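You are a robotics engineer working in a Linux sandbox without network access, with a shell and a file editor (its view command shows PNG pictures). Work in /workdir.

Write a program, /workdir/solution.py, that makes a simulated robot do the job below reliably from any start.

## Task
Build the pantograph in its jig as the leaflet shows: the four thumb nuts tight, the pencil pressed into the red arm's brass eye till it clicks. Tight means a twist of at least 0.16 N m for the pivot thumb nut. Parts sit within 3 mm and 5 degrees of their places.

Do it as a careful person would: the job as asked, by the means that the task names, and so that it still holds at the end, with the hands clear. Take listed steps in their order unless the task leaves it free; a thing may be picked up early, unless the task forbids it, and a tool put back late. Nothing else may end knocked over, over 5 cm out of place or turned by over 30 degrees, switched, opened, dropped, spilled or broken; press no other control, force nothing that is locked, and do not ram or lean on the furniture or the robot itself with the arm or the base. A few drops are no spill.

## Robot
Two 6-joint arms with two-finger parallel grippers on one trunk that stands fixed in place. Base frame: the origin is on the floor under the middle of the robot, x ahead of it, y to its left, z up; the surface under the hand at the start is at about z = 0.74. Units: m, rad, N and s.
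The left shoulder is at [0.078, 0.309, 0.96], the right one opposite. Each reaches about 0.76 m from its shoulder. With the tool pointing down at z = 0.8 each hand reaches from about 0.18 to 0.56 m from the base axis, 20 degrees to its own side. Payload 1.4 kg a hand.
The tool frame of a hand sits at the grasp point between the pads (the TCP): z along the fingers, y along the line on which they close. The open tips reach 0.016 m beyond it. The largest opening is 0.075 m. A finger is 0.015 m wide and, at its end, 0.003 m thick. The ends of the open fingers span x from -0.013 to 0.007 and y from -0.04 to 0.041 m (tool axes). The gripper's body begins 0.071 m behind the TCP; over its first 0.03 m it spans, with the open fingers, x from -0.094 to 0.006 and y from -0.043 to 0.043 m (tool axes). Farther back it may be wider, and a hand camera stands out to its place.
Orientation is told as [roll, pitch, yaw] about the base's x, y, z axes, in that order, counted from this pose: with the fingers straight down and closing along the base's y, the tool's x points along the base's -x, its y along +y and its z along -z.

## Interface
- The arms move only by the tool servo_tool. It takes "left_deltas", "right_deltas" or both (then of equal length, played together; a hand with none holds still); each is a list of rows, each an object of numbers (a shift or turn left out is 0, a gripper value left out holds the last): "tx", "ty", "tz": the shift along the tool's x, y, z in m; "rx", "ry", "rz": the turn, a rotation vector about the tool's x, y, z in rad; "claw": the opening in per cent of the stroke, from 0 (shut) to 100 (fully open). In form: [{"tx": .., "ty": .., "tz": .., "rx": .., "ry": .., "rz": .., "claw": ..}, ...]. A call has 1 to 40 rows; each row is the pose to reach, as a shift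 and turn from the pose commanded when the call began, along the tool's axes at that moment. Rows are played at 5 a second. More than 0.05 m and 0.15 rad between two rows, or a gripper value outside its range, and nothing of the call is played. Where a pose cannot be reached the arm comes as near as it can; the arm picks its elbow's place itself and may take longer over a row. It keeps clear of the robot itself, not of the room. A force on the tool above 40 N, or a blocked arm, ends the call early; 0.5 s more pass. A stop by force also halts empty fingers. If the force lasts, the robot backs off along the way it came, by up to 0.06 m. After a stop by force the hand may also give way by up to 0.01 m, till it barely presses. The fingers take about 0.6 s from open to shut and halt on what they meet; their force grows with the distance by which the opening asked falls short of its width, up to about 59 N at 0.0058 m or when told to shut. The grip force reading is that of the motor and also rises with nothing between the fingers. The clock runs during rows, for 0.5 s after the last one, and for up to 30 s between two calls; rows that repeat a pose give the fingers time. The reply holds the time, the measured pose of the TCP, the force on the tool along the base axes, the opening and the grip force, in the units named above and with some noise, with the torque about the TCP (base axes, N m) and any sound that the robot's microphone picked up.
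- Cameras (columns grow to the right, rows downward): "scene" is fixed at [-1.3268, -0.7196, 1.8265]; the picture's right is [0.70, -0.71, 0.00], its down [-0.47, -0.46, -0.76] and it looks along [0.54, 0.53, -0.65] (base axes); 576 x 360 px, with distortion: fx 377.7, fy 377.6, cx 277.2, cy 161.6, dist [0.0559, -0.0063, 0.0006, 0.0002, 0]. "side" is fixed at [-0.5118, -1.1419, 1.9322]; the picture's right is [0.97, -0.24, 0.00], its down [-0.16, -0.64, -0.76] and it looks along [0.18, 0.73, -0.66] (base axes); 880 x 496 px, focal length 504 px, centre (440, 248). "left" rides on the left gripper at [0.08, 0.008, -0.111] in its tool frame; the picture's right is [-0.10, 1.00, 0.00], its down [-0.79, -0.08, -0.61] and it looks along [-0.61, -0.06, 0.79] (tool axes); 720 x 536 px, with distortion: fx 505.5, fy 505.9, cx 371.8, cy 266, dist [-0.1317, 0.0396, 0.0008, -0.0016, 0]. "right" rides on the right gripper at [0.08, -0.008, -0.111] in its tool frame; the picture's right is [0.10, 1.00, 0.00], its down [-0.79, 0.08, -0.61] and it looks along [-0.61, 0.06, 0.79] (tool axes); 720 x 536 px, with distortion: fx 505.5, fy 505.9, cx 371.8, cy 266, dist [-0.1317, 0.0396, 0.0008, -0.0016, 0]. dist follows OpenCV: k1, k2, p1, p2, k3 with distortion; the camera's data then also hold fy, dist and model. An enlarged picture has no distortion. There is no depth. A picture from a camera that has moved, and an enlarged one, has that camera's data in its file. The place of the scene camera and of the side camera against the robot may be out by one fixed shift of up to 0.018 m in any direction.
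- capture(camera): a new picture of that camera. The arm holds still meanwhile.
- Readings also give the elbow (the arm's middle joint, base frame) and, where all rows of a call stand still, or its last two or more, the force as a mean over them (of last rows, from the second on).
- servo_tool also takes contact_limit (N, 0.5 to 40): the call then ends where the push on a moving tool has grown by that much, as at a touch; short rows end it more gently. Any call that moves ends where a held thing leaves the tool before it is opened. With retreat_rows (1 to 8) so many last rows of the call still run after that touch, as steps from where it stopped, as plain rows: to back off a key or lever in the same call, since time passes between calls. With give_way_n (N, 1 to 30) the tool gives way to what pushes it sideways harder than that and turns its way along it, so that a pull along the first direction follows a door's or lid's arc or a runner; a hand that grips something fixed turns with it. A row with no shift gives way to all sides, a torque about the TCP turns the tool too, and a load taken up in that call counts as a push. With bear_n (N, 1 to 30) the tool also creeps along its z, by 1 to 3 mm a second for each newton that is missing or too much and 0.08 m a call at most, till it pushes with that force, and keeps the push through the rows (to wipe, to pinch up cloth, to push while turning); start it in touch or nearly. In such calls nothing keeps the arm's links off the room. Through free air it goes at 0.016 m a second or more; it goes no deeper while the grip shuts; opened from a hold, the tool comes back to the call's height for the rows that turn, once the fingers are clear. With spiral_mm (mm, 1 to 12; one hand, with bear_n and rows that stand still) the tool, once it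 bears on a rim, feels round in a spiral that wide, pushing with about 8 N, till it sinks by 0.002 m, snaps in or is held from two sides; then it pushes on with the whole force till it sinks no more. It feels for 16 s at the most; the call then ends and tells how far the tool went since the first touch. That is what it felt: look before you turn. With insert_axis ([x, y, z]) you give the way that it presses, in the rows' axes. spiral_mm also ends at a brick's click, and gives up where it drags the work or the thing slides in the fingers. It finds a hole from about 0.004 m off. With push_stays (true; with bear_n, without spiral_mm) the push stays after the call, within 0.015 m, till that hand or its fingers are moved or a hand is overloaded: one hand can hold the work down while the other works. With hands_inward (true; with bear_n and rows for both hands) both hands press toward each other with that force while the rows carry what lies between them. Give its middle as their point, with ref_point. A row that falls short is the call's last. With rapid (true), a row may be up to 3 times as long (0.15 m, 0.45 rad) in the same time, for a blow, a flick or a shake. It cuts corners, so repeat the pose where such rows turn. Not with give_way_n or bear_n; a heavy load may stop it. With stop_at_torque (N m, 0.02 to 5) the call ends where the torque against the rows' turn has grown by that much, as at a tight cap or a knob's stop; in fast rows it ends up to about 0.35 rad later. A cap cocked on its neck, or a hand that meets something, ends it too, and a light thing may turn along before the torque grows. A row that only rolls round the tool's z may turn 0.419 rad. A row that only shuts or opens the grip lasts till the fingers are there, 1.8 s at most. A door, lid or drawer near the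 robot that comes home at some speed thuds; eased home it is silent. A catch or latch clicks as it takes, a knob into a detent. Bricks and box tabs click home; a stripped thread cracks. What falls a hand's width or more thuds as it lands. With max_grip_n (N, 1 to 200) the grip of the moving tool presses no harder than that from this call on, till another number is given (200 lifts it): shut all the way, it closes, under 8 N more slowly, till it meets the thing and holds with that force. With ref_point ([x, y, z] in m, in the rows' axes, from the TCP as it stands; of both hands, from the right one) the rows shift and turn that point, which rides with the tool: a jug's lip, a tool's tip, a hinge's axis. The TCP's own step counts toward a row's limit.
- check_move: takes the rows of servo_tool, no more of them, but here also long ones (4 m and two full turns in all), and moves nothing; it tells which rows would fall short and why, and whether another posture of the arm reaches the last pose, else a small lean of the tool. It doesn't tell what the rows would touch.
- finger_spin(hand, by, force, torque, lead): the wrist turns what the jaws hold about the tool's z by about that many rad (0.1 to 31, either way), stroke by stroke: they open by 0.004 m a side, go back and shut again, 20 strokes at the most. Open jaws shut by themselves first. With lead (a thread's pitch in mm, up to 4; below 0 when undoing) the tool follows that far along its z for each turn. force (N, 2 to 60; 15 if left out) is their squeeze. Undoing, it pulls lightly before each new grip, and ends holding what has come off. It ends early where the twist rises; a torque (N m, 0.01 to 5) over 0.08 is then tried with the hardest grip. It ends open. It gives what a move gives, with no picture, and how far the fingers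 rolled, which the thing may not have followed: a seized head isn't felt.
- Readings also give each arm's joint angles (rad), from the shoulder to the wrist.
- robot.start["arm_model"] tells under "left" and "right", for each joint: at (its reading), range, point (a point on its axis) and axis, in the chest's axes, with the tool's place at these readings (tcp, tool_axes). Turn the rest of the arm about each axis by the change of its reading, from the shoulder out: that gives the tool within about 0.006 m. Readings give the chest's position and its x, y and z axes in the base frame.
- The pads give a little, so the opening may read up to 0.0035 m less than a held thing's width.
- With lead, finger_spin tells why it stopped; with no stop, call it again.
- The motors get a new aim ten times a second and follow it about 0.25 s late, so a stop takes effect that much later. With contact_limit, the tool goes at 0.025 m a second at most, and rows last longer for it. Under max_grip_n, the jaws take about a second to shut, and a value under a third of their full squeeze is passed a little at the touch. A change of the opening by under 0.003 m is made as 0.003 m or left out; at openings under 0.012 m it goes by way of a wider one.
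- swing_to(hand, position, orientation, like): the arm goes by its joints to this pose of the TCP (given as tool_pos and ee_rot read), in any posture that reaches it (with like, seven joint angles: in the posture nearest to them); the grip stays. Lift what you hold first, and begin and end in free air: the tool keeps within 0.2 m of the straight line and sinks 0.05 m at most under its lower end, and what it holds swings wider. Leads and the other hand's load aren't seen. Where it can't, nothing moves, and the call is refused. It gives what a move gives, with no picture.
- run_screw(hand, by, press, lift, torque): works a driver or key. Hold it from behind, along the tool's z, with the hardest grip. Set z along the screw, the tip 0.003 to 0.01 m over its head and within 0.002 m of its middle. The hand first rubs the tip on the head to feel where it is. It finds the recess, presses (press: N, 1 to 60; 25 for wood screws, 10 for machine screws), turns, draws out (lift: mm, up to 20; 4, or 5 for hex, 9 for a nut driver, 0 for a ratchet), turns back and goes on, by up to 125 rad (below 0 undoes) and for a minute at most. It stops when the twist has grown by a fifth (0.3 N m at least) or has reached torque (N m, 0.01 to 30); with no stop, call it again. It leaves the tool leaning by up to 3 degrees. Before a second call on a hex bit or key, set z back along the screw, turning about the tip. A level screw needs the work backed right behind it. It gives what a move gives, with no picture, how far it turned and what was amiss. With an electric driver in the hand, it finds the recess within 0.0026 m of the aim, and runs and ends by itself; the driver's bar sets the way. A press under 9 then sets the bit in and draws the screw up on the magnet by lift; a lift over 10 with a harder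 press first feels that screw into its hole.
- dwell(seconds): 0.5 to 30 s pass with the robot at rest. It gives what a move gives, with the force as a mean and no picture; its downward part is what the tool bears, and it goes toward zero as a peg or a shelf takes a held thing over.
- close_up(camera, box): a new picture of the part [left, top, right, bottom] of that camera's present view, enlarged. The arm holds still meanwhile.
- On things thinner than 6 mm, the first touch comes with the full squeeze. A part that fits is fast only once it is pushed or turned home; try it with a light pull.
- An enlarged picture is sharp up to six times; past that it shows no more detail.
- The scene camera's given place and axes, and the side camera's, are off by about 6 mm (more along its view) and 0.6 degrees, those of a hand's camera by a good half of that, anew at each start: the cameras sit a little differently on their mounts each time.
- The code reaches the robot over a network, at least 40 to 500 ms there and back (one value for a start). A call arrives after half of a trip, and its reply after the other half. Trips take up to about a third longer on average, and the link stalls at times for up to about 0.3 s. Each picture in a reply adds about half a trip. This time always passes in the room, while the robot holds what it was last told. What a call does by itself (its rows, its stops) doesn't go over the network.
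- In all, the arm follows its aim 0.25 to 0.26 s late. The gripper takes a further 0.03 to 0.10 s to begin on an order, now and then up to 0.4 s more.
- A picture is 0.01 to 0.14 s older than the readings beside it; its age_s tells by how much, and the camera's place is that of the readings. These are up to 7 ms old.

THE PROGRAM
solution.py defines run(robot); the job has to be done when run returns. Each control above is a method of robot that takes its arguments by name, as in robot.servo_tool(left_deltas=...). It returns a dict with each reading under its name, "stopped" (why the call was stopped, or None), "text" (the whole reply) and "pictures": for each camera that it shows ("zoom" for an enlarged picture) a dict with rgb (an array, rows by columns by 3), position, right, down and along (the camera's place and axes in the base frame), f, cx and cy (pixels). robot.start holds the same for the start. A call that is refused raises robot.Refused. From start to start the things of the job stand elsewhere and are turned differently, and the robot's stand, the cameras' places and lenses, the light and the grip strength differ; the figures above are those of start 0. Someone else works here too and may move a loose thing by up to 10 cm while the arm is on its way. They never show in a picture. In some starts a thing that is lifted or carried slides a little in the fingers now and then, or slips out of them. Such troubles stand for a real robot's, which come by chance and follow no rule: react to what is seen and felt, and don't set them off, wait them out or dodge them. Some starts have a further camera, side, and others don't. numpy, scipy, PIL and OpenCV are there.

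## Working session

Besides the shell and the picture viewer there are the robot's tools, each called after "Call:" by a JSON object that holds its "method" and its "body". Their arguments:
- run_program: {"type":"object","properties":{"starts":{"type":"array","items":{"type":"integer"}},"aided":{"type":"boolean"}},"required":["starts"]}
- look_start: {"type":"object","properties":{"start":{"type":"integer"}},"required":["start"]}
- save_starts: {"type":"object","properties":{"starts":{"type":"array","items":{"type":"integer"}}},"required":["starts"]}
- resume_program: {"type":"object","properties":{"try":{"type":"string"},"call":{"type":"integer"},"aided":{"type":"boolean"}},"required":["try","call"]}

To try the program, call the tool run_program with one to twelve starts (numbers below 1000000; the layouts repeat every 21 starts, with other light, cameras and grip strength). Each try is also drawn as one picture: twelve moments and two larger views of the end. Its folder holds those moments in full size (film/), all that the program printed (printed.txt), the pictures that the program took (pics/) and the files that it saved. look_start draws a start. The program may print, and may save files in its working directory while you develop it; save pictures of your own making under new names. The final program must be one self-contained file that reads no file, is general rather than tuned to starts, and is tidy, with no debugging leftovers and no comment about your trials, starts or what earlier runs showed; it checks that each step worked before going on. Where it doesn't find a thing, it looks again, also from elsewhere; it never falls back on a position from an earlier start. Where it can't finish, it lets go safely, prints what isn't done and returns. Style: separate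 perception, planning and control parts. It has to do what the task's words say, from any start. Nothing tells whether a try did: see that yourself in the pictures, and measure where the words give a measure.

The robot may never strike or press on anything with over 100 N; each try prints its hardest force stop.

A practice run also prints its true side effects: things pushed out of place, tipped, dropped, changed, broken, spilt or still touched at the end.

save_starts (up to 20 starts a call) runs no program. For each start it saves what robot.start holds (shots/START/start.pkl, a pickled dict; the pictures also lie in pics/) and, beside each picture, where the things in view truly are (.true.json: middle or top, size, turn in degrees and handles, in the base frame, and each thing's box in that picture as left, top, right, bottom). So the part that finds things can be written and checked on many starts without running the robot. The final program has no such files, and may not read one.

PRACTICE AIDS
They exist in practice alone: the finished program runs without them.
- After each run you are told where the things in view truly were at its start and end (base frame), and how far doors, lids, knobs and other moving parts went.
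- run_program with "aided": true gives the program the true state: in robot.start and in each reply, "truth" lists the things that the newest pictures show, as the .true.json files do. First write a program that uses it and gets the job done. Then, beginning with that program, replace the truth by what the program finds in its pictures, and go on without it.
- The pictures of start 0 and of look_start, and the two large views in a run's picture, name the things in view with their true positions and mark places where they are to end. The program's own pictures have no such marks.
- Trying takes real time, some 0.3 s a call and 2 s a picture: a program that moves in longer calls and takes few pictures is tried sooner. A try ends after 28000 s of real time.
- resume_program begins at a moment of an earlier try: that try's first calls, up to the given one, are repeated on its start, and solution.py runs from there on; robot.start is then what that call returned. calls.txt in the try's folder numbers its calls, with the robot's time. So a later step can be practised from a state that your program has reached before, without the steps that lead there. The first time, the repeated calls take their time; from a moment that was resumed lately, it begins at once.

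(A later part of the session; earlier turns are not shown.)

```bash
cd /workdir; ls; ls src dev runs | head -100; wc -l src/*.py dev/*.py
```

```text
dev
dump.py
m1.png
m2.png
m3.png
mont.py
pics
rot.py
runs
shots
solution.py
src
start0
dev:
an1.py
an2.py
an3.py
base0.py
cal1.pkl
cal1.py
cal2.py
cal3.py
cal4.py
cal5.py
dims.py
f1.py
f2.py
f3.py
f4.py
geo.py
jig1.pkl
jigfit0.py
jigfit1.py
k0.py
k1.py
kin0.py
lay.py
stiff.py
v1.py

runs:
003_start13
004_start2
005_start2
006_start2
007_start2
008_start0
008_start1
008_start10
008_start3
008_start4
008_start5
008_start6
008_start7
008_start8
008_start9
009_start2
009_start3
009_start7
010_start2
010_start8

src:
10_geometry.py
15_shapes.py
20_things.py
25_robot.py
30_vision.py
35_jig.py
45_calibration.py
  143 src/10_geometry.py
  135 src/15_shapes.py
   52 src/20_things.py
   98 src/25_robot.py
  157 src/30_vision.py
   72 src/35_jig.py
   80 src/45_calibration.py
   11 dev/an1.py
   11 dev/an2.py
   15 dev/an3.py
   46 dev/base0.py
   24 dev/cal1.py
   48 dev/cal2.py
   54 dev/cal3.py
   54 dev/cal4.py
   32 dev/cal5.py
   36 dev/dims.py
   13 dev/f1.py
   14 dev/f2.py
   32 dev/f3.py
   50 dev/f4.py
   30 dev/geo.py
   10 dev/jigfit0.py
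   63 dev/jigfit1.py
   66 dev/k0.py
   26 dev/k1.py
   20 dev/kin0.py
   11 dev/lay.py
   21 dev/stiff.py
    8 dev/v1.py
 1432 total
```

```bash
cd /workdir; cat src/10_geometry.py src/15_shapes.py src/20_things.py
```

```text
import copy
import itertools
from collections import namedtuple

import cv2
import numpy as np
from scipy.spatial import ConvexHull
from scipy.spatial.transform import Rotation

# ----------------------------------------------------------------------------
# Geometry. Poses are 4 x 4 matrices, twists are (shift, turn) in a pose's own axes.
# ----------------------------------------------------------------------------

X, Y, Z = np.eye(3)
DOWN = np.diag([-1.0, 1.0, -1.0])


def unit(v):
    v = np.asarray(v, float)
    return v / (np.linalg.norm(v, axis=-1, keepdims=True) + 1e-12)


def norm(v):
    return float(np.linalg.norm(v))


def wrap(angle, period=2 * np.pi):
    return (angle + period / 2) % period - period / 2


def rot(vector):
    return cv2.Rodrigues(np.asarray(vector, float))[0]


def rotvec(R):
    return Rotation.from_matrix(R).as_rotvec()


def rx(a):
    c, s = np.cos(a), np.sin(a)
    return np.array([[1, 0, 0], [0, c, -s], [0, s, c]])


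def ry(a):
    c, s = np.cos(a), np.sin(a)
    return np.array([[c, 0, s], [0, 1, 0], [-s, 0, c]])


def rz(a):
    c, s = np.cos(a), np.sin(a)
    return np.array([[c, -s, 0], [s, c, 0], [0, 0, 1]])


def pose(t=(0, 0, 0), R=None):
    T = np.eye(4)
    T[:3, 3] = t
    if R is not None:
        T[:3, :3] = R
    return T


def inv(T):
    return pose(-T[:3, :3].T @ T[:3, 3], T[:3, :3].T)


def apply(T, points):
    return np.asarray(points, float) @ T[:3, :3].T + T[:3, 3]


def shifted(T, shift):
    return pose(T[:3, 3] + shift, T[:3, :3])


def turned(T, vector, about):
    """T turned by a rotation vector about a point, both in the outer frame."""
    R = rot(vector)
    return pose(about + R @ (T[:3, 3] - about), R @ T[:3, :3])


def from_twist(twist):
    return pose(twist[:3], rot(twist[3:]))


def to_twist(T):
    return np.r_[T[:3, 3], rotvec(T[:3, :3])]


def adjoint(T):
    """Carries twists from T's own axes to the outer frame."""
    R = T[:3, :3]
    return np.block([[R, np.cross(T[:3, 3], R.T).T], [np.zeros((3, 3)), R]])


def spread(shift, turn):
    """Covariance of a twist from its standard deviations."""
    return np.diag(np.r_[np.ones(3) * shift, np.ones(3) * turn] ** 2)


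def heading(v):
    return float(np.arctan2(v[1], v[0]))


def level(angle):
    return np.array([np.cos(angle), np.sin(angle), 0.0])


def angle_between(a, b):
    return float(np.arccos(np.clip(unit(a) @ unit(b), -1, 1)))


def box_corners(low, high):
    return np.array(list(itertools.product(*zip(low, high))), float)


class Solid:
    """A convex body, as its corners and its faces: inside, normals @ point < offsets."""

    def __init__(self, corners):
        self.corners = np.array(corners, float)
        planes = np.unique(np.round(ConvexHull(self.corners).equations, 7), axis=0)
        self.normals, self.offsets = planes[:, :3], -planes[:, 3]
        self.middle = self.corners.mean(0)
        self.radius = np.linalg.norm(self.corners - self.middle, axis=1).max()

    def at(self, T):
        other = object.__new__(Solid)
        other.corners, other.middle, other.radius = apply(T, self.corners), apply(T, self.middle), self.radius
        other.normals = self.normals @ T[:3, :3].T
        other.offsets = self.offsets + other.normals @ T[:3, 3]
        return other

    def distance(self, points):
        """How far points lie outside at least; negative inside."""
        return (points @ self.normals.T - self.offsets).max(-1)

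    def hides(self, points, eye, grow=0.0):
        """Whether the body lies between each point and the eye."""
        room = self.offsets + grow - points @ self.normals.T
        rate = (eye - points) @ self.normals.T
        share = room / np.where(abs(rate) < 1e-12, 1e-12, rate)
        enter = np.where(rate <= -1e-12, share, 0).max(-1)
        leave = np.where(rate > -1e-12, share, 1).min(-1)
        return enter < leave
# ----------------------------------------------------------------------------
# Shapes, and the edges that they show to an eye
# ----------------------------------------------------------------------------

Edges = namedtuple("Edges", "point tangent inward colour")
ANY, DARK, LIGHT = (0, 0, 0), (-1, -1, -1), (1, 1, 1)


def join(parts):
    return Edges(*(np.concatenate(column) for column in zip(*parts)))


def some(edges, keep):
    return Edges(*(column[keep] for column in edges))


def moved(edges, T):
    R = T[:3, :3]
    return Edges(apply(T, edges.point), edges.tangent @ R.T, edges.inward @ R.T, edges.colour)


def line_edges(a, b, inward, count, colour=ANY, trim=0.1):
    """Samples of a straight edge. colour is how the inside differs from the outside, if known."""
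    a, b = np.array(a, float), np.array(b, float)
    along = np.linspace(trim, 1 - trim, count)[:, None]
    return Edges(a + (b - a) * along, *(np.tile(unit(v), (count, 1)) for v in (b - a, inward, colour)))


def outline_edges(corners, count, colour=ANY, trim=0.15):
    corners = np.array(corners, float)
    middle = corners.mean(0)
    return join([line_edges(a, b, middle - (a + b) / 2, count, colour, trim)
                 for a, b in zip(corners, np.roll(corners, -1, 0))])


def ring_edges(centre, radius, count, colour=ANY):
    a = (np.arange(count) + 0.5) / count * 2 * np.pi
    out = np.c_[np.cos(a), np.sin(a), 0 * a]
    return Edges(centre + radius * out, np.cross(Z, out), -out, np.tile(unit(colour), (count, 1)))


def square(centre, side):
    return centre + side / 2 * np.array([[-1, -1, 0], [1, -1, 0], [1, 1, 0], [-1, 1, 0]])


class Block:
    """A box about the z axis, with rounded edges."""

    def __init__(self, length, width, bottom, top, colour=ANY, rounding=0.0, creases=False):
        self.centre = Z * (bottom + top) / 2
        self.half = np.array([length, width, top - bottom]) / 2
        self.colour, self.rounding, self.creases = colour, rounding, creases
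        self.solid = Solid(box_corners(self.centre - self.half, self.centre + self.half))

    def edges(self, eye):
        core, parts = self.half - self.rounding, []
        for k, a, b in itertools.product(range(3), (-1, 1), (-1, 1)):
            i, j = (k + 1) % 3, (k + 2) % 3
            axis, first, second = np.eye(3)[k], a * np.eye(3)[i], b * np.eye(3)[j]
            middle = self.centre + (first + second) * core
            facing = [(eye - middle) @ side > self.rounding for side in (first, second)]
            if facing[0] != facing[1]:
                out, colour = unit(np.cross(axis, eye - middle)), self.colour
                out *= np.sign(out @ (first + second))
            elif facing[0] and self.creases:
                out, colour = unit(first + second), ANY
            else:
                continue
            middle = middle + out * self.rounding
            inward = -out if facing[0] != facing[1] else first - second
            count = int(np.clip(core[k] / 0.001, 3, 30))
            parts.append(line_edges(middle - axis * core[k], middle + axis * core[k], inward, count, colour,
                                    min(0.25, 0.0008 / core[k])))
        return join(parts)


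class Round:
    """A cylinder or cone about the z axis. ends tells which of its two rims show as edges."""

    def __init__(self, bottom, top, lower, upper=None, colour=ANY, ends=(True, True)):
        self.rims = ((bottom, lower), (top, lower if upper is None else upper))
        self.colour, self.ends = colour, ends
        self.solid = Solid(np.vstack([ring_edges(Z * z, max(r, 1e-4), 12).point for z, r in self.rims]))

    def edges(self, eye):
        (bottom, lower), (top, upper) = self.rims
        slope = (upper - lower) / (top - bottom)
        limit = (lower + slope * (eye[2] - bottom)) / max(norm(eye[:2]), 1e-6)
        parts = [line_edges(X, Y, Z, 0)]
        if abs(limit) < 1:
            for side in (-1, 1):
                out = level(heading(eye) + side * np.arccos(limit))
                parts.append(line_edges(Z * bottom + out * lower, Z * top + out * upper, -out,
                                        int(np.clip((top - bottom) / 0.0018, 1, 20)), self.colour, 0.15))
        for (z, radius), sign, shown in zip(self.rims, (-1, 1), self.ends):
            if shown:
                ring = ring_edges(Z * z, radius, int(np.clip(radius / 0.0004, 8, 36)), self.colour)
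                wall = -ring.inward @ level(heading(eye)) > limit
                if (eye[2] - z) * sign > 0:
                    parts.append(some(ring, ~wall))
                else:
                    parts.append(some(ring._replace(inward=ring.inward * 0.1 - sign * Z), wall))
        return join(parts)


class Mark:
    """A round hole or spot in a top face."""
    solid = None

    def __init__(self, centre, radius, colour=DARK):
        self.centre = np.array(centre, float)
        self.ring = ring_edges(self.centre, radius, 14, colour)

    def edges(self, eye):
        return some(self.ring, np.full(14, unit(eye - self.centre)[2] > 0.2))


class Shape:
    def __init__(self, *pieces):
        self.pieces = pieces
        self.solids = [piece.solid for piece in pieces if piece.solid]
        self.corners = np.vstack([solid.corners for solid in self.solids])

    def edges(self, eye):
        parts = []
        for piece in self.pieces:
            edges = piece.edges(eye)
            for solid in self.solids:
                if solid is not piece.solid:
                    edges = some(edges, ~solid.hides(edges.point, eye, -0.0002))
            parts.append(edges)
        return join(parts)

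    def at(self, T):
        return [solid.at(T) for solid in self.solids]
# ----------------------------------------------------------------------------
# The things of the job. The jig's frame lies on its top, in the tracer post's socket.
# A part's frame lies in the middle of its underside.
# ----------------------------------------------------------------------------

TABLE = 0.74
JIG_THICKNESS = 0.018
PITCH = 0.14
RISE = PITCH * np.sin(np.radians(50))
SEAT = {"tracer": np.array([0, 0, 0.0]), "left": np.array([RISE, 0.09, 0]),
        "right": np.array([RISE, -0.09, 0]), "far": np.array([2 * RISE, 0, 0]),
        "anchor": np.array([0, 0.18, 0]), "pencil": np.array([0, -0.18, 0])}
POST_SEATS = ("far", "left", "right", "tracer")
BOARD = np.array([[RISE - 0.135, -0.215, 0], [RISE + 0.135, -0.215, 0],
                  [RISE + 0.135, 0.215, 0], [RISE - 0.135, 0.215, 0]])
SCREWS = np.array([[-0.01475, 0.09, 0], [-0.01475, -0.09, 0], [RISE + 0.12, 0.2, 0], [RISE + 0.12, -0.2, 0]])
PROP = pose((0.040, -0.146, 0), rz(np.radians(40)))

SHOULDER = 0.030
STUD_TOP = 0.054
ARM_THICKNESS = 0.006
NUT_HEIGHT = 0.014


def stud(top):
    return (Round(SHOULDER, top - 0.0012, 0.0028, ends=(False, False)),
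            Round(top - 0.0012, top, 0.0028, 0.0018, ends=(False, True)))


def bar(holes, colour):
    return Shape(Block(PITCH * (holes - 1) + 0.024, 0.018, 0, ARM_THICKNESS, colour),
                 *(Mark((PITCH * (k - (holes - 1) / 2), 0, ARM_THICKNESS), 0.0033, ANY) for k in range(holes)))


SHAPES = {
    "pivot post": Shape(Block(0.018, 0.018, 0.008, SHOULDER, DARK, 0.0008),
                        Round(0, 0.008, 0.003, 0.004, ends=(False, False)), *stud(STUD_TOP)),
    "tracer post": Shape(Block(0.018, 0.018, 0.008, SHOULDER, ANY, 0.0008),
                         Round(0, 0.008, 0.0001, 0.0042, ends=(False, False)), *stud(STUD_TOP)),
    "anchor block": Shape(Block(0.032, 0.032, 0, SHOULDER, ANY, 0.0008, creases=True),
                          Round(SHOULDER, 0.044, 0.003, ends=(False, False)),
                          Round(0.044, 0.046, 0.003, 0.0016, ends=(False, True))),
    "thumb nut": Shape(Round(0.0005, NUT_HEIGHT - 0.0005, 0.0127, colour=LIGHT), Mark(Z * NUT_HEIGHT, 0.0033)),
    "anchor arm": bar(3, ANY),
    "link arm": bar(2, ANY),
    "pencil arm": bar(3, ANY),
    "pencil": Shape(Round(0, 0.041, 0.004, ends=(False, False)), Round(0.041, 0.053, 0.008, ends=(True, False)),
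                    Round(0.053, 0.057, 0.008, 0.004, ends=(False, False)), Round(0.057, 0.081, 0.004, ends=(False, True))),
    "pencil stand": Shape(Block(0.044, 0.044, 0, 0.044, creases=True)),
    "post holder": Shape(Block(0.1, 0.13, 0, 0.018)),
    "prop": Shape(Block(0.024, 0.03, 0, 0.018, DARK)),
}
```

```bash
cd /workdir; cat src/25_robot.py src/30_vision.py
```

```text
# ----------------------------------------------------------------------------
# The robot: its gripper's shape and its arms' kinematics
# ----------------------------------------------------------------------------

STROKE = 0.075
FINGER_PIECES = [np.array(points) / 1000 for points in (
    [(7.3, 0, 12.8), (7.3, 2.2, 12.8), (-7, 0, 15), (-7, 3, 15), (7.5, 0, -16), (7.5, 7, -16),
     (-31, 0, -16), (-31, 6, -16)],
    [(7.5, 0, -16), (7.5, 7, -16), (-31, 0, -16), (-31, 6, -16), (8, 0, -71), (8, 24, -71), (8, 24, -55),
     (-66, 0, -50), (-66, 8, -50), (-94, 0, -66), (-94, 12, -66)])]
FINGER_SOLIDS = {side: [Solid(piece * (1, side, 1)) for piece in FINGER_PIECES] for side in (-1, 1)}
PALM = Solid(box_corners((-0.096, -0.048, -0.105), (0.010, 0.048, -0.068)))
WRIST = Solid(box_corners((-0.085, -0.04, -0.21), (-0.005, 0.04, -0.105)))
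CAMERA_BODY = Solid(box_corners((-0.022, -0.016, -0.03), (0.022, 0.016, 0.003)))

JOINT_RANGE = np.array([[-2.58, 3.01], [-1.53, 2.05], [0.6, 3.05], [-1.53, 1.53], [0.04, 3.1], [-2.05, 2.05]])
LINKS = np.array([(0.02, 0, 0), (0, 0, 0.264), (-0.06, 0, 0.245), (0, 0, 0.074), (0, 0, 0), (0.044, 0, 0.1663)])
LINK_MASSES = ((1, 1.4, (0, 0, 0.13)), (2, 1.0, (-0.05, 0, 0.12)), (3, 0.45, (0, 0, 0.05)),
               (4, 0.4, (0, 0, 0)), (5, 0.8, (0, 0, 0.07)))


def fingers(opening):
    return [solid.at(pose(Y * side * opening / 2)) for side in (-1, 1) for solid in FINGER_SOLIDS[side]]


def finger_edges(opening):
    """The fingers' outer front edges and their ends, in the tool's frame."""
    parts = []
    for side in (-1, 1):
        tip, knee, bend, root = (np.array([(7.25, 1.57, 12.8), (7.3, 6.8, -16.4), (7.5, 7.2, -16.4), (7.55, 23.3, -54.9)])
                                 / 1000 + Y * opening / 2) * (1, side, 1)
        parts += [line_edges(tip, knee, -side * Y, 14, DARK, 0.08), line_edges(bend, root, -side * Y, 14, DARK, 0.12),
                  line_edges(tip, tip - side * Y * 0.002, -Z, 3, DARK, 0.3)]
    return join(parts)


def tool_turn(yaw, lean):
    """Fingers down, then leaning ahead by lean with the camera behind and low, then turned by yaw."""
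    return rz(yaw) @ ry(-lean) @ DOWN


class Chain:
    """An arm's six joints, as the motors' readings have them."""

    def __init__(self, side, shoulder):
        self.side, self.shoulder = side, np.array(shoulder, float)
        self.axes = np.array([Z * side, Y, Y, Y, X * side, Z * side])

    def frames(self, q):
        s, T, frames = self.side, pose(self.shoulder), []
        for R, link in zip((rz(s * q[0]), ry(q[1]), ry(q[2]), ry(q[3]), rx(s * (q[4] - np.pi / 2)), rz(s * q[5])), LINKS):
            frames.append(pose(T[:3, 3], T[:3, :3] @ R))
            T = pose(apply(frames[-1], link), frames[-1][:3, :3])
        return np.array(frames + [T])

    def tool(self, q):
        return self.frames(q)[6]

    def jacobian(self, q, point=(0, 0, 0)):
        """How a point of the tool shifts and turns with each joint, in the base's axes."""
        frames = self.frames(q)
        axes = np.einsum("jab,jb->ja", frames[:6, :3, :3], self.axes)
        return np.vstack([np.cross(axes, apply(frames[6], point) - frames[:6, :3, 3]).T, axes.T])

    def weight(self, q):
        """The torque of the arm's own weight on each joint."""
        frames = self.frames(q)
        axes = np.einsum("jab,jb->ja", frames[:6, :3, :3], self.axes)
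        torque = np.zeros(6)
        for link, mass, centre in LINK_MASSES:
            arm = apply(frames[link], centre) - frames[:6, :3, 3]
            torque += 9.81 * mass * (arm[:, 0] * axes[:, 1] - arm[:, 1] * axes[:, 0]) * (np.arange(6) <= link)
        return torque

    def joints(self, T):
        """Joint angles for tool poses. A pose out of reach gives a straight elbow."""
        R = T[..., :3, :3]
        wrist = T[..., :3, 3] - R @ LINKS[5] - self.shoulder
        azimuth = np.arctan2(wrist[..., 1], wrist[..., 0])
        c, s = np.cos(azimuth)[..., None], np.sin(azimuth)[..., None]
        out, across, up = c * R[..., 0, :] + s * R[..., 1, :], c * R[..., 1, :] - s * R[..., 0, :], R[..., 2, :]
        pitch = np.arctan2(out[..., 2], up[..., 2]) % (2 * np.pi)
        c, s = np.cos(pitch)[..., None], np.sin(pitch)[..., None]
        first, last = c * out - s * up, s * out + c * up
        roll, spin = np.arctan2(-across[..., 2], last[..., 2]), np.arctan2(-first[..., 1], first[..., 0])
        r = np.hypot(wrist[..., 0], wrist[..., 1]) - LINKS[0, 0] - LINKS[3, 2] * np.sin(pitch)
        z = wrist[..., 2] - LINKS[3, 2] * np.cos(pitch)
        upper, lower = LINKS[1, 2], norm(LINKS[2])
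        bend = np.arccos(np.clip((r * r + z * z - upper ** 2 - lower ** 2) / (2 * upper * lower), -1, 1))
        shoulder = np.arctan2(r, z) - np.arctan2(lower * np.sin(bend), upper + lower * np.cos(bend))
        elbow = bend + np.arctan2(-LINKS[2, 0], LINKS[2, 2])
        return np.stack([self.side * azimuth, shoulder, elbow, pitch - shoulder - elbow,
                         self.side * roll + np.pi / 2, self.side * spin], -1)


def joint_room(q):
    """How far the joints are from their nearest limit."""
    return np.minimum(q - JOINT_RANGE[:, 0], JOINT_RANGE[:, 1] - q).min(-1)
# ----------------------------------------------------------------------------
# Perception: pictures, and the fitting of edge models to them
# ----------------------------------------------------------------------------

Fit = namedtuple("Fit", "pose information support count")


def reported_pose(data):
    u, _, vt = np.linalg.svd(np.stack([data["right"], data["down"], data["along"]], 1))
    return pose(data["position"], u @ vt)


class Picture:
    """One picture, with its lens, its camera's pose and what hides parts of it."""

    def __init__(self, data, camera):
        self.rgb, self.pose = np.asarray(data["rgb"]), camera
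        self.height, self.width = self.rgb.shape[:2]
        self.f = np.array([data["f"], data.get("fy", data["f"])])
        self.centre = np.array([data["cx"], data["cy"]])
        self.dist = np.array(data.get("dist", np.zeros(5)), float)
        self.smooth = cv2.GaussianBlur(self.rgb.astype(np.float32), (0, 0), 0.8)
        self.hidden = np.zeros((self.height, self.width), np.uint8)
        self.blockers = []

    @property
    def eye(self):
        return self.pose[:3, 3]

    def project(self, points):
        p = (np.asarray(points, float) - self.eye) @ self.pose[:3, :3]
        xy = p[..., :2] / np.maximum(p[..., 2:], 1e-3)
        x, y = xy[..., 0], xy[..., 1]
        r2 = np.minimum(x * x + y * y, 1.5)
        k1, k2, p1, p2, k3 = self.dist
        gain = 1 + r2 * (k1 + r2 * (k2 + r2 * k3))
        near = r2 < 1.5
        bent = np.stack([x * gain + near * (2 * p1 * x * y + p2 * (r2 + 2 * x * x)),
                         y * gain + near * (2 * p2 * x * y + p1 * (r2 + 2 * y * y))], -1)
        return self.centre + self.f * bent

    def rays(self, pixels):
        K = np.array([[self.f[0], 0, self.centre[0]], [0, self.f[1], self.centre[1]], [0, 0, 1]])
        xy = cv2.undistortPointsIter(np.array(pixels, float).reshape(-1, 1, 2), K, self.dist,
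                                     None, None, (3, 30, 1e-8)).reshape(-1, 2)
        return unit(np.c_[xy, np.ones(len(xy))]) @ self.pose[:3, :3].T

    def on_level(self, pixels, z):
        rays = self.rays(pixels)
        return self.eye + rays * ((z - self.eye[2]) / np.minimum(rays[:, 2], -1e-3))[:, None]

    def scale(self, point):
        """Pixels per metre at a point."""
        return self.f[0] / max((point - self.eye) @ self.pose[:3, 2], 0.02)

    def shows(self, pixels, border=2):
        at = np.round(np.clip(pixels, -9, 9999)).astype(int)
        u, v = at[..., 0], at[..., 1]
        inside = (u >= border) & (v >= border) & (u < self.width - border) & (v < self.height - border)
        return inside & (self.hidden[np.clip(v, 0, self.height - 1), np.clip(u, 0, self.width - 1)] == 0)

    def sees(self, points):
        seen = self.shows(self.project(points))
        for solid in self.blockers:
            seen &= ~solid.hides(points, self.eye, -0.0003)
        return seen

    def sample(self, image, pixels):
        at = np.asarray(pixels, np.float32).reshape(len(pixels), -1, 2)
        found = cv2.remap(image, at[..., 0], at[..., 1], cv2.INTER_LINEAR, borderMode=cv2.BORDER_REPLICATE)
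        return found.reshape(np.shape(pixels)[:-1] + image.shape[2:])

    def colours(self, pixels):
        return self.sample(self.smooth, pixels)

    def paint(self, mask, points, grow=0):
        """Fills the convex outline of some points in a mask."""
        ahead = (points - self.eye) @ self.pose[:3, 2] > 0.005
        if ahead.sum() >= 3:
            outline = cv2.convexHull(np.clip(self.project(points[ahead]), -4000, 4000).astype(np.float32))
            outline = np.round(outline * 4).astype(np.int32)
            cv2.fillConvexPoly(mask, outline, 1, shift=2)
            if grow >= 1:
                cv2.polylines(mask, [outline], True, 1, int(2 * grow), shift=2)
        return mask

    def without(self, solids=(), grow=3, blockers=()):
        """A copy in which the outlines of some solids are hidden, and all that lies behind the blockers."""
        other = copy.copy(self)
        other.hidden, other.blockers = self.hidden.copy(), self.blockers + list(blockers)
        for solid in solids:
            other.paint(other.hidden, solid.corners, grow)
        return other


def seek_edges(picture, edges, T, reach):
    """Looks across each model edge for the picture's edge, up to reach pixels away."""
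    edges = some(edges, picture.sees(apply(T, edges.point)))
    placed = moved(edges, T)
    at = picture.project(placed.point)
    along = unit(picture.project(placed.point + placed.tangent * 1e-4) - at)
    normal = np.c_[-along[:, 1], along[:, 0]]
    inward = picture.project(placed.point + placed.inward * 1e-4) - at
    normal *= np.where((normal * inward).sum(1) < 0, -1, 1)[:, None]
    keep = picture.shows(at + 2 * normal) & picture.shows(at - 2 * normal)
    if not keep.any():
        return np.zeros((0, 3)), np.zeros((0, 2)), np.zeros((0, 2)), np.zeros(0)
    at, normal, along, colour = at[keep], normal[keep], along[keep], edges.colour[keep]
    steps = np.arange(-reach - 2, reach + 2.01, 0.5)
    track = at[:, None] + normal[:, None] * steps[:, None]
    values = sum(picture.colours(track + k * along[:, None]) for k in (-1, 0, 1)) / 3
    slope = np.gradient(values, 0.5, axis=1) / np.sqrt(values.mean(2, keepdims=True) + 10)
    strength = np.where(colour.any(1)[:, None], np.einsum("nsc,nc->ns", slope, colour), np.linalg.norm(slope, axis=2))
    strength *= picture.shows(track, 0)
    peak = np.zeros(strength.shape, bool)
    peak[:, 2:-2] = (strength[:, 2:-2] >= strength[:, 1:-3]) & (strength[:, 2:-2] > strength[:, 3:-1])
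    merit = np.sqrt(np.maximum(strength, 0)) * peak * np.exp(-0.6 * (steps / reach) ** 2)
    best, rows = merit.argmax(1), np.arange(len(at))
    top = strength[rows, best] * peak[rows, best]
    mass = np.maximum(strength - 0.6 * top[:, None], 0) * (abs(steps - steps[best, None]) <= 1.5)
    offset = (mass * steps).sum(1) / (mass.sum(1) + 1e-9)
    return edges.point[keep], at + normal * offset[:, None], normal, np.clip((top - 0.15) / 0.35, 0, 1)


def fit_edges(views, T, covariance, reaches, prior=None, noise=0.5):
    """Fits one pose to views: pairs of a picture and a model that maps the eye to its visible edges."""
    prior = T if prior is None else prior
    stiffness = np.linalg.inv(covariance)
    information, support, count = np.zeros((6, 6)), 0.0, 0
    for reach in reaches:
        found = [seek_edges(picture, model(apply(inv(T), picture.eye)), T, reach) for picture, model in views]
        count = sum(len(f[0]) for f in found)
        if count < 6:
            return Fit(prior, np.zeros((6, 6)), 0.0, count)
        for tolerance in (0.6, 0.35, 0.25):
            rows, misses, weights = [], [], []
            for (picture, _), (points, pixels, normal, weight) in zip(views, found):
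                at = picture.project(apply(T, points) + np.vstack([0 * X, T[:3, :3].T * 1e-5])[:, None])
                slope = ((at[1:] - at[0]) * normal).sum(2).T / 1e-5
                rows.append(np.c_[slope, np.cross(points, slope)])
                misses.append(((pixels - at[0]) * normal).sum(1))
                weights.append(weight)
            J, miss, weight = map(np.concatenate, (rows, misses, weights))
            limit = max(reach * tolerance, 0.5)
            trust = weight / (1 + (miss / limit) ** 2) ** 2 / max(noise, reach / 4) ** 2
            information = J.T @ (J * trust[:, None])
            step = np.linalg.solve(information + stiffness,
                                   J.T @ (trust * miss) - stiffness @ to_twist(inv(prior) @ T))
            T = T @ from_twist(step)
        support = float(np.mean((weight > 0.3) & (abs(miss - J @ step) < max(1.0, reach / 3))))
    return Fit(T, information, support, count)


def narrowing(first, last=2):
    """Search reaches from first down to last pixels."""
    first = float(np.clip(first, last, 40))
    return [int(round(r)) for r in np.geomspace(first, last, 2 + int(np.log(first / last) / 0.45))]
```

```bash
cd /workdir; cat src/35_jig.py src/45_calibration.py; cat dev/k1.py
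```

```text
WOOD = (1, 0.3, 0)


def jig_edges(taken=()):
    parts = [line_edges(a, b, BOARD.mean(0) - (a + b) / 2, int(norm(b - a) / 0.009), WOOD, 0.02)
             for a, b in zip(BOARD, np.roll(BOARD, -1, 0))]
    parts += [outline_edges(square(SEAT[s], 0.0184), 6, DARK) for s in POST_SEATS if s not in taken]
    parts += [ring_edges(screw, 0.005, 12, DARK) for screw in SCREWS]
    parts.append(ring_edges(SEAT["pencil"], 0.0058, 14, DARK))
    if "anchor" not in taken:
        parts.append(outline_edges(square(SEAT["anchor"], 0.0325), 8, DARK))
    return join(parts)


def dark_spots(picture):
    """Pixels of small dark spots that lie in light wood."""
    red = picture.smooth[..., 0]
    around = cv2.morphologyEx(red, cv2.MORPH_CLOSE, np.ones((45, 45), np.uint8))
    count, labels, stats, centres = cv2.connectedComponentsWithStats((red < 0.76 * around).astype(np.uint8))
    spots = []
    for (_, _, w, h, area), centre in zip(stats[1:], centres[1:]):
        place = picture.on_level(centre, TABLE + JIG_THICKNESS)[0]
        size = area / picture.scale(place) ** 2
        if not 1.5e-5 < size < 1.5e-3 or max(w, h) > 3.5 * min(w, h):
            continue
        a = np.arange(16) * np.pi / 8
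        ring = picture.colours(centre + (0.8 * np.array([w, h]) + 3) * np.c_[np.cos(a), np.sin(a)])
        wood = (ring[:, 0] > 1.15 * ring[:, 2]) & (ring[:, 1] > 0.68 * ring[:, 0]) & (ring[:, 0] > ring[:, 1])
        if wood.mean() > 0.55:
            spots.append(centre)
    return np.array(spots).reshape(-1, 2)


def detect_jig(picture):
    """Finds the jig without a guess: its pose as this picture's camera pose has it, or None."""
    spots = dark_spots(picture)
    if len(spots) < 3:
        return None
    marks = np.vstack([list(SEAT.values()), SCREWS])
    seen = picture.on_level(spots, TABLE + JIG_THICKNESS) @ [1, 1j, 0]
    known = marks @ [1, 1j, 0]
    guesses = {}
    for i, j in itertools.combinations(range(len(seen)), 2):
        for k, m in itertools.permutations(range(len(known)), 2):
            turn = (seen[j] - seen[i]) / (known[m] - known[k])
            if abs(abs(turn) - 1) > 0.22 or abs(np.angle(turn)) > 0.9:
                continue
            gaps = abs(seen[:, None] - (seen[i] + (known - known[k]) * turn))
            pairs = tuple((int(s), n) for n, s in enumerate(gaps.argmin(0)) if gaps[s, n] < 0.018)
            if len(pairs) >= 3:
                origin = seen[i] - known[k] * turn
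                guesses[pairs] = pose((origin.real, origin.imag, TABLE + JIG_THICKNESS), rz(np.angle(turn)))
    edges, best = jig_edges(), None
    for pairs in sorted(guesses, key=len, reverse=True)[:10]:
        T, (s, n) = guesses[pairs], np.array(pairs).T
        for _ in range(4):
            at = picture.project(apply(T, marks[n]))
            J = np.stack([(picture.project(apply(T @ from_twist(d * 1e-5), marks[n])) - at).ravel() / 1e-5
                          for d in np.eye(6)], 1)
            miss = spots[s] - at
            trust = np.repeat(1 / (9 + 0.2 * (miss ** 2).sum(1)), 2)
            stiffness = np.linalg.inv(spread(0.04, 0.06))
            T = T @ from_twist(np.linalg.solve(J.T @ (J * trust[:, None]) + stiffness, J.T @ (trust * miss.ravel())
                                               - stiffness @ to_twist(inv(guesses[pairs]) @ T)))
        fit = fit_edges([(picture, lambda eye: edges)], T, spread(0.03, 0.08), (12, 8, 5, 3, 2))
        if fit.support > 0.6 and fit.count > 60 and (best is None or fit.support > best.support):
            best = fit
        if best and best.support > 0.85:
            break
    return best

# ----------------------------------------------------------------------------
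# Perception: where a hand truly is. A Kalman filter learns from the pictures how each
# arm differs from its readings.
# ----------------------------------------------------------------------------

PLAY = np.array([3.7, 1, 1, 1, 2, 1.4]) / 1000
WORK_POINT = np.array([0.42, 0, 0.8])


class Calibration:
    """Joint offsets, flex under weight, gear play, base and camera poses, and a local remainder."""
    OFFSET, FLEX, SLACK, BASE, CAMERA, LOCAL = (slice(6 * k, 6 * k + 6) for k in range(6))
    LOCAL_SPREAD = spread(0.0015, 0.0025)

    def __init__(self, chain, mount):
        self.chain, self.mount = chain, mount
        self.x = np.zeros(36)
        self.x[self.FLEX] = np.array([0, 0.6, 0.3, 3, 3, 0]) / 1000
        self.x[self.SLACK] = np.array([3.7, 0.9, 0, 0, 2, 1.4]) / 1000
        self.P = np.diag(np.r_[15, 25, 25, 55, 40, 55, 0.1, 0.6, 1.5, 4, 4, 0.1, 0.8, 0.5, 0.5, 0.7, 0.7, 0.5,
                               22, 22, 8, 7, 7, 10, 3, 3, 3, 6, 6, 6, np.zeros(6)] ** 2) / 1e6
        self.P[self.LOCAL, self.LOCAL] = self.LOCAL_SPREAD
        self.last = None

    def base(self, x):
        return pose(WORK_POINT) @ from_twist(x[self.BASE]) @ pose(-WORK_POINT)

    def tool(self, q, slack, x=None, weight=None):
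        x = self.x if x is None else x
        weight = self.chain.weight(q) if weight is None else weight
        T = self.base(x) @ self.chain.tool(q + x[self.OFFSET] + x[self.FLEX] * weight + x[self.SLACK] * slack)
        return pose(T[:3, 3] + x[self.LOCAL][:3], rot(x[self.LOCAL][3:]) @ T[:3, :3])

    def camera(self, q, slack, x=None, weight=None):
        x = self.x if x is None else x
        return self.tool(q, slack, x, weight) @ self.mount @ from_twist(x[self.CAMERA])

    def motors(self, T):
        """The readings at which the tool stands at T, with the gear play centred; T may hold many poses."""
        x, T = self.x, np.array(T)
        T[..., :3, 3] -= x[self.LOCAL][:3]
        T[..., :3, :3] = rot(-x[self.LOCAL][3:]) @ T[..., :3, :3]
        q = self.chain.joints(inv(self.base(x)) @ T) - x[self.OFFSET]
        if q.ndim > 1:
            return q - x[self.FLEX] * (0, 10, 5.5, 0.4, 0, 0)
        return q - x[self.FLEX] * self.chain.weight(q - x[self.FLEX] * self.chain.weight(q))

    def drift(self, q):
        """Forgets the local remainder by as much as the hand has moved."""
        T = self.chain.tool(q)
        step = to_twist(inv(T if self.last is None else self.last) @ T)
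        keep = np.exp(-0.01 - (norm(step[:3]) + 0.15 * norm(step[3:])) / 0.5)
        self.last = T
        scale = np.ones(36)
        scale[self.LOCAL] = keep
        self.x, self.P = self.x * scale, self.P * np.outer(scale, scale)
        self.P[self.LOCAL, self.LOCAL] += (1 - keep ** 2) * self.LOCAL_SPREAD

    def sensitivity(self, q, slack, body):
        """How a body's apparent pose, in its own axes, changes with each parameter."""
        weight = self.chain.weight(q)
        seen = inv(self.camera(q, slack, self.x, weight)) @ body
        columns = [inv(body) @ self.camera(q, slack, self.x + 1e-6 * d, weight) @ seen for d in np.eye(36)]
        return -1e6 * np.array([(T[0, 3], T[1, 3], T[2, 3], T[2, 1], T[0, 2], T[1, 0]) for T in columns]).T

    def doubt(self, H):
        return H @ self.P @ H.T

    def learn(self, H, covariance, miss, information):
        """Takes in a fit that was made with the prior covariance and ended miss away from the prior."""
        stiffness = np.linalg.inv(covariance)
        gain = self.P @ H.T @ stiffness
        self.x = self.x + gain @ miss
        self.P = self.P - gain @ (covariance - np.linalg.inv(stiffness + information)) @ gain.T
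        self.P = (self.P + self.P.T) / 2

    def observe(self, H, miss, noise):
        gain = self.P @ H.T @ np.linalg.inv(self.doubt(H) + noise)
        self.x, self.P = self.x + gain @ miss, self.P - gain @ H @ self.P
        self.P = (self.P + self.P.T) / 2
def jac(q,s):
    p,R=fk(q,s); J=np.zeros((6,6))
    for i in range(6):
        p2,R2=fk(q+1e-6*np.eye(6)[i],s); J[:,i]=np.r_[p2-p,rv(R2@R.T)]/1e-6
    return J
class JH(Hand):
    def __init__(s,robot,n):
        s.s=-1 if n=='left' else 1; super().__init__(robot,n)
    def take(s,r):
        super().take(r); q=np.delete(s.q,2); p,R=fk(q,s.s); J=jac(q,s.s)
        W=np.r_[[1e4]*3,[2e3]*3]; A=np.vstack([J*W[:,None],np.eye(6)*2e3]); b=np.r_[np.r_[s.p-p,rv(s.R@R.T)]*W,np.zeros(6)]
        s.q=q+np.linalg.lstsq(A,b,rcond=None)[0]
    def swing(s,p,R):
        r=s.r.swing_to(hand=s.n,position=list(map(float,p)),orientation=list(map(float,R2rpy(R)))); s.take(r); s.cp,s.cR=np.array(p,float),R; s.qc=ik(s.cp,R,s.s)
    def play(s,Q,tag=None,claw=None,**kw):
        rows=[]
        for q in Q:
            p,R=fk(q,s.s); row=dict(zip(('tx','ty','tz','rx','ry','rz'),map(float,np.r_[s.cR.T@(p-s.cp),rv(s.cR.T@R)])))
            if claw is not None: row['claw']=claw
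            rows.append(row)
        q0=s.q; c0=s.qc; t0=s.last['clock']
        r=s.r.servo_tool(**{s.n+'_deltas':rows},**kw); s.cp,s.cR,s.qc=p,R,np.array(q); s.take(r)
        LOG.append(dict(kind='play',hand=s.n,tag=tag,Q=np.array(Q),q0=q0,c0=c0,q=s.q,dt=r['clock']-t0,r={k:v for k,v in r.items() if k!='pictures'}))
        if r['stopped']: print('STOP',tag,r['stopped'])
        return r
W0=np.array([8,24,19,15,12,14])*1e-3
```

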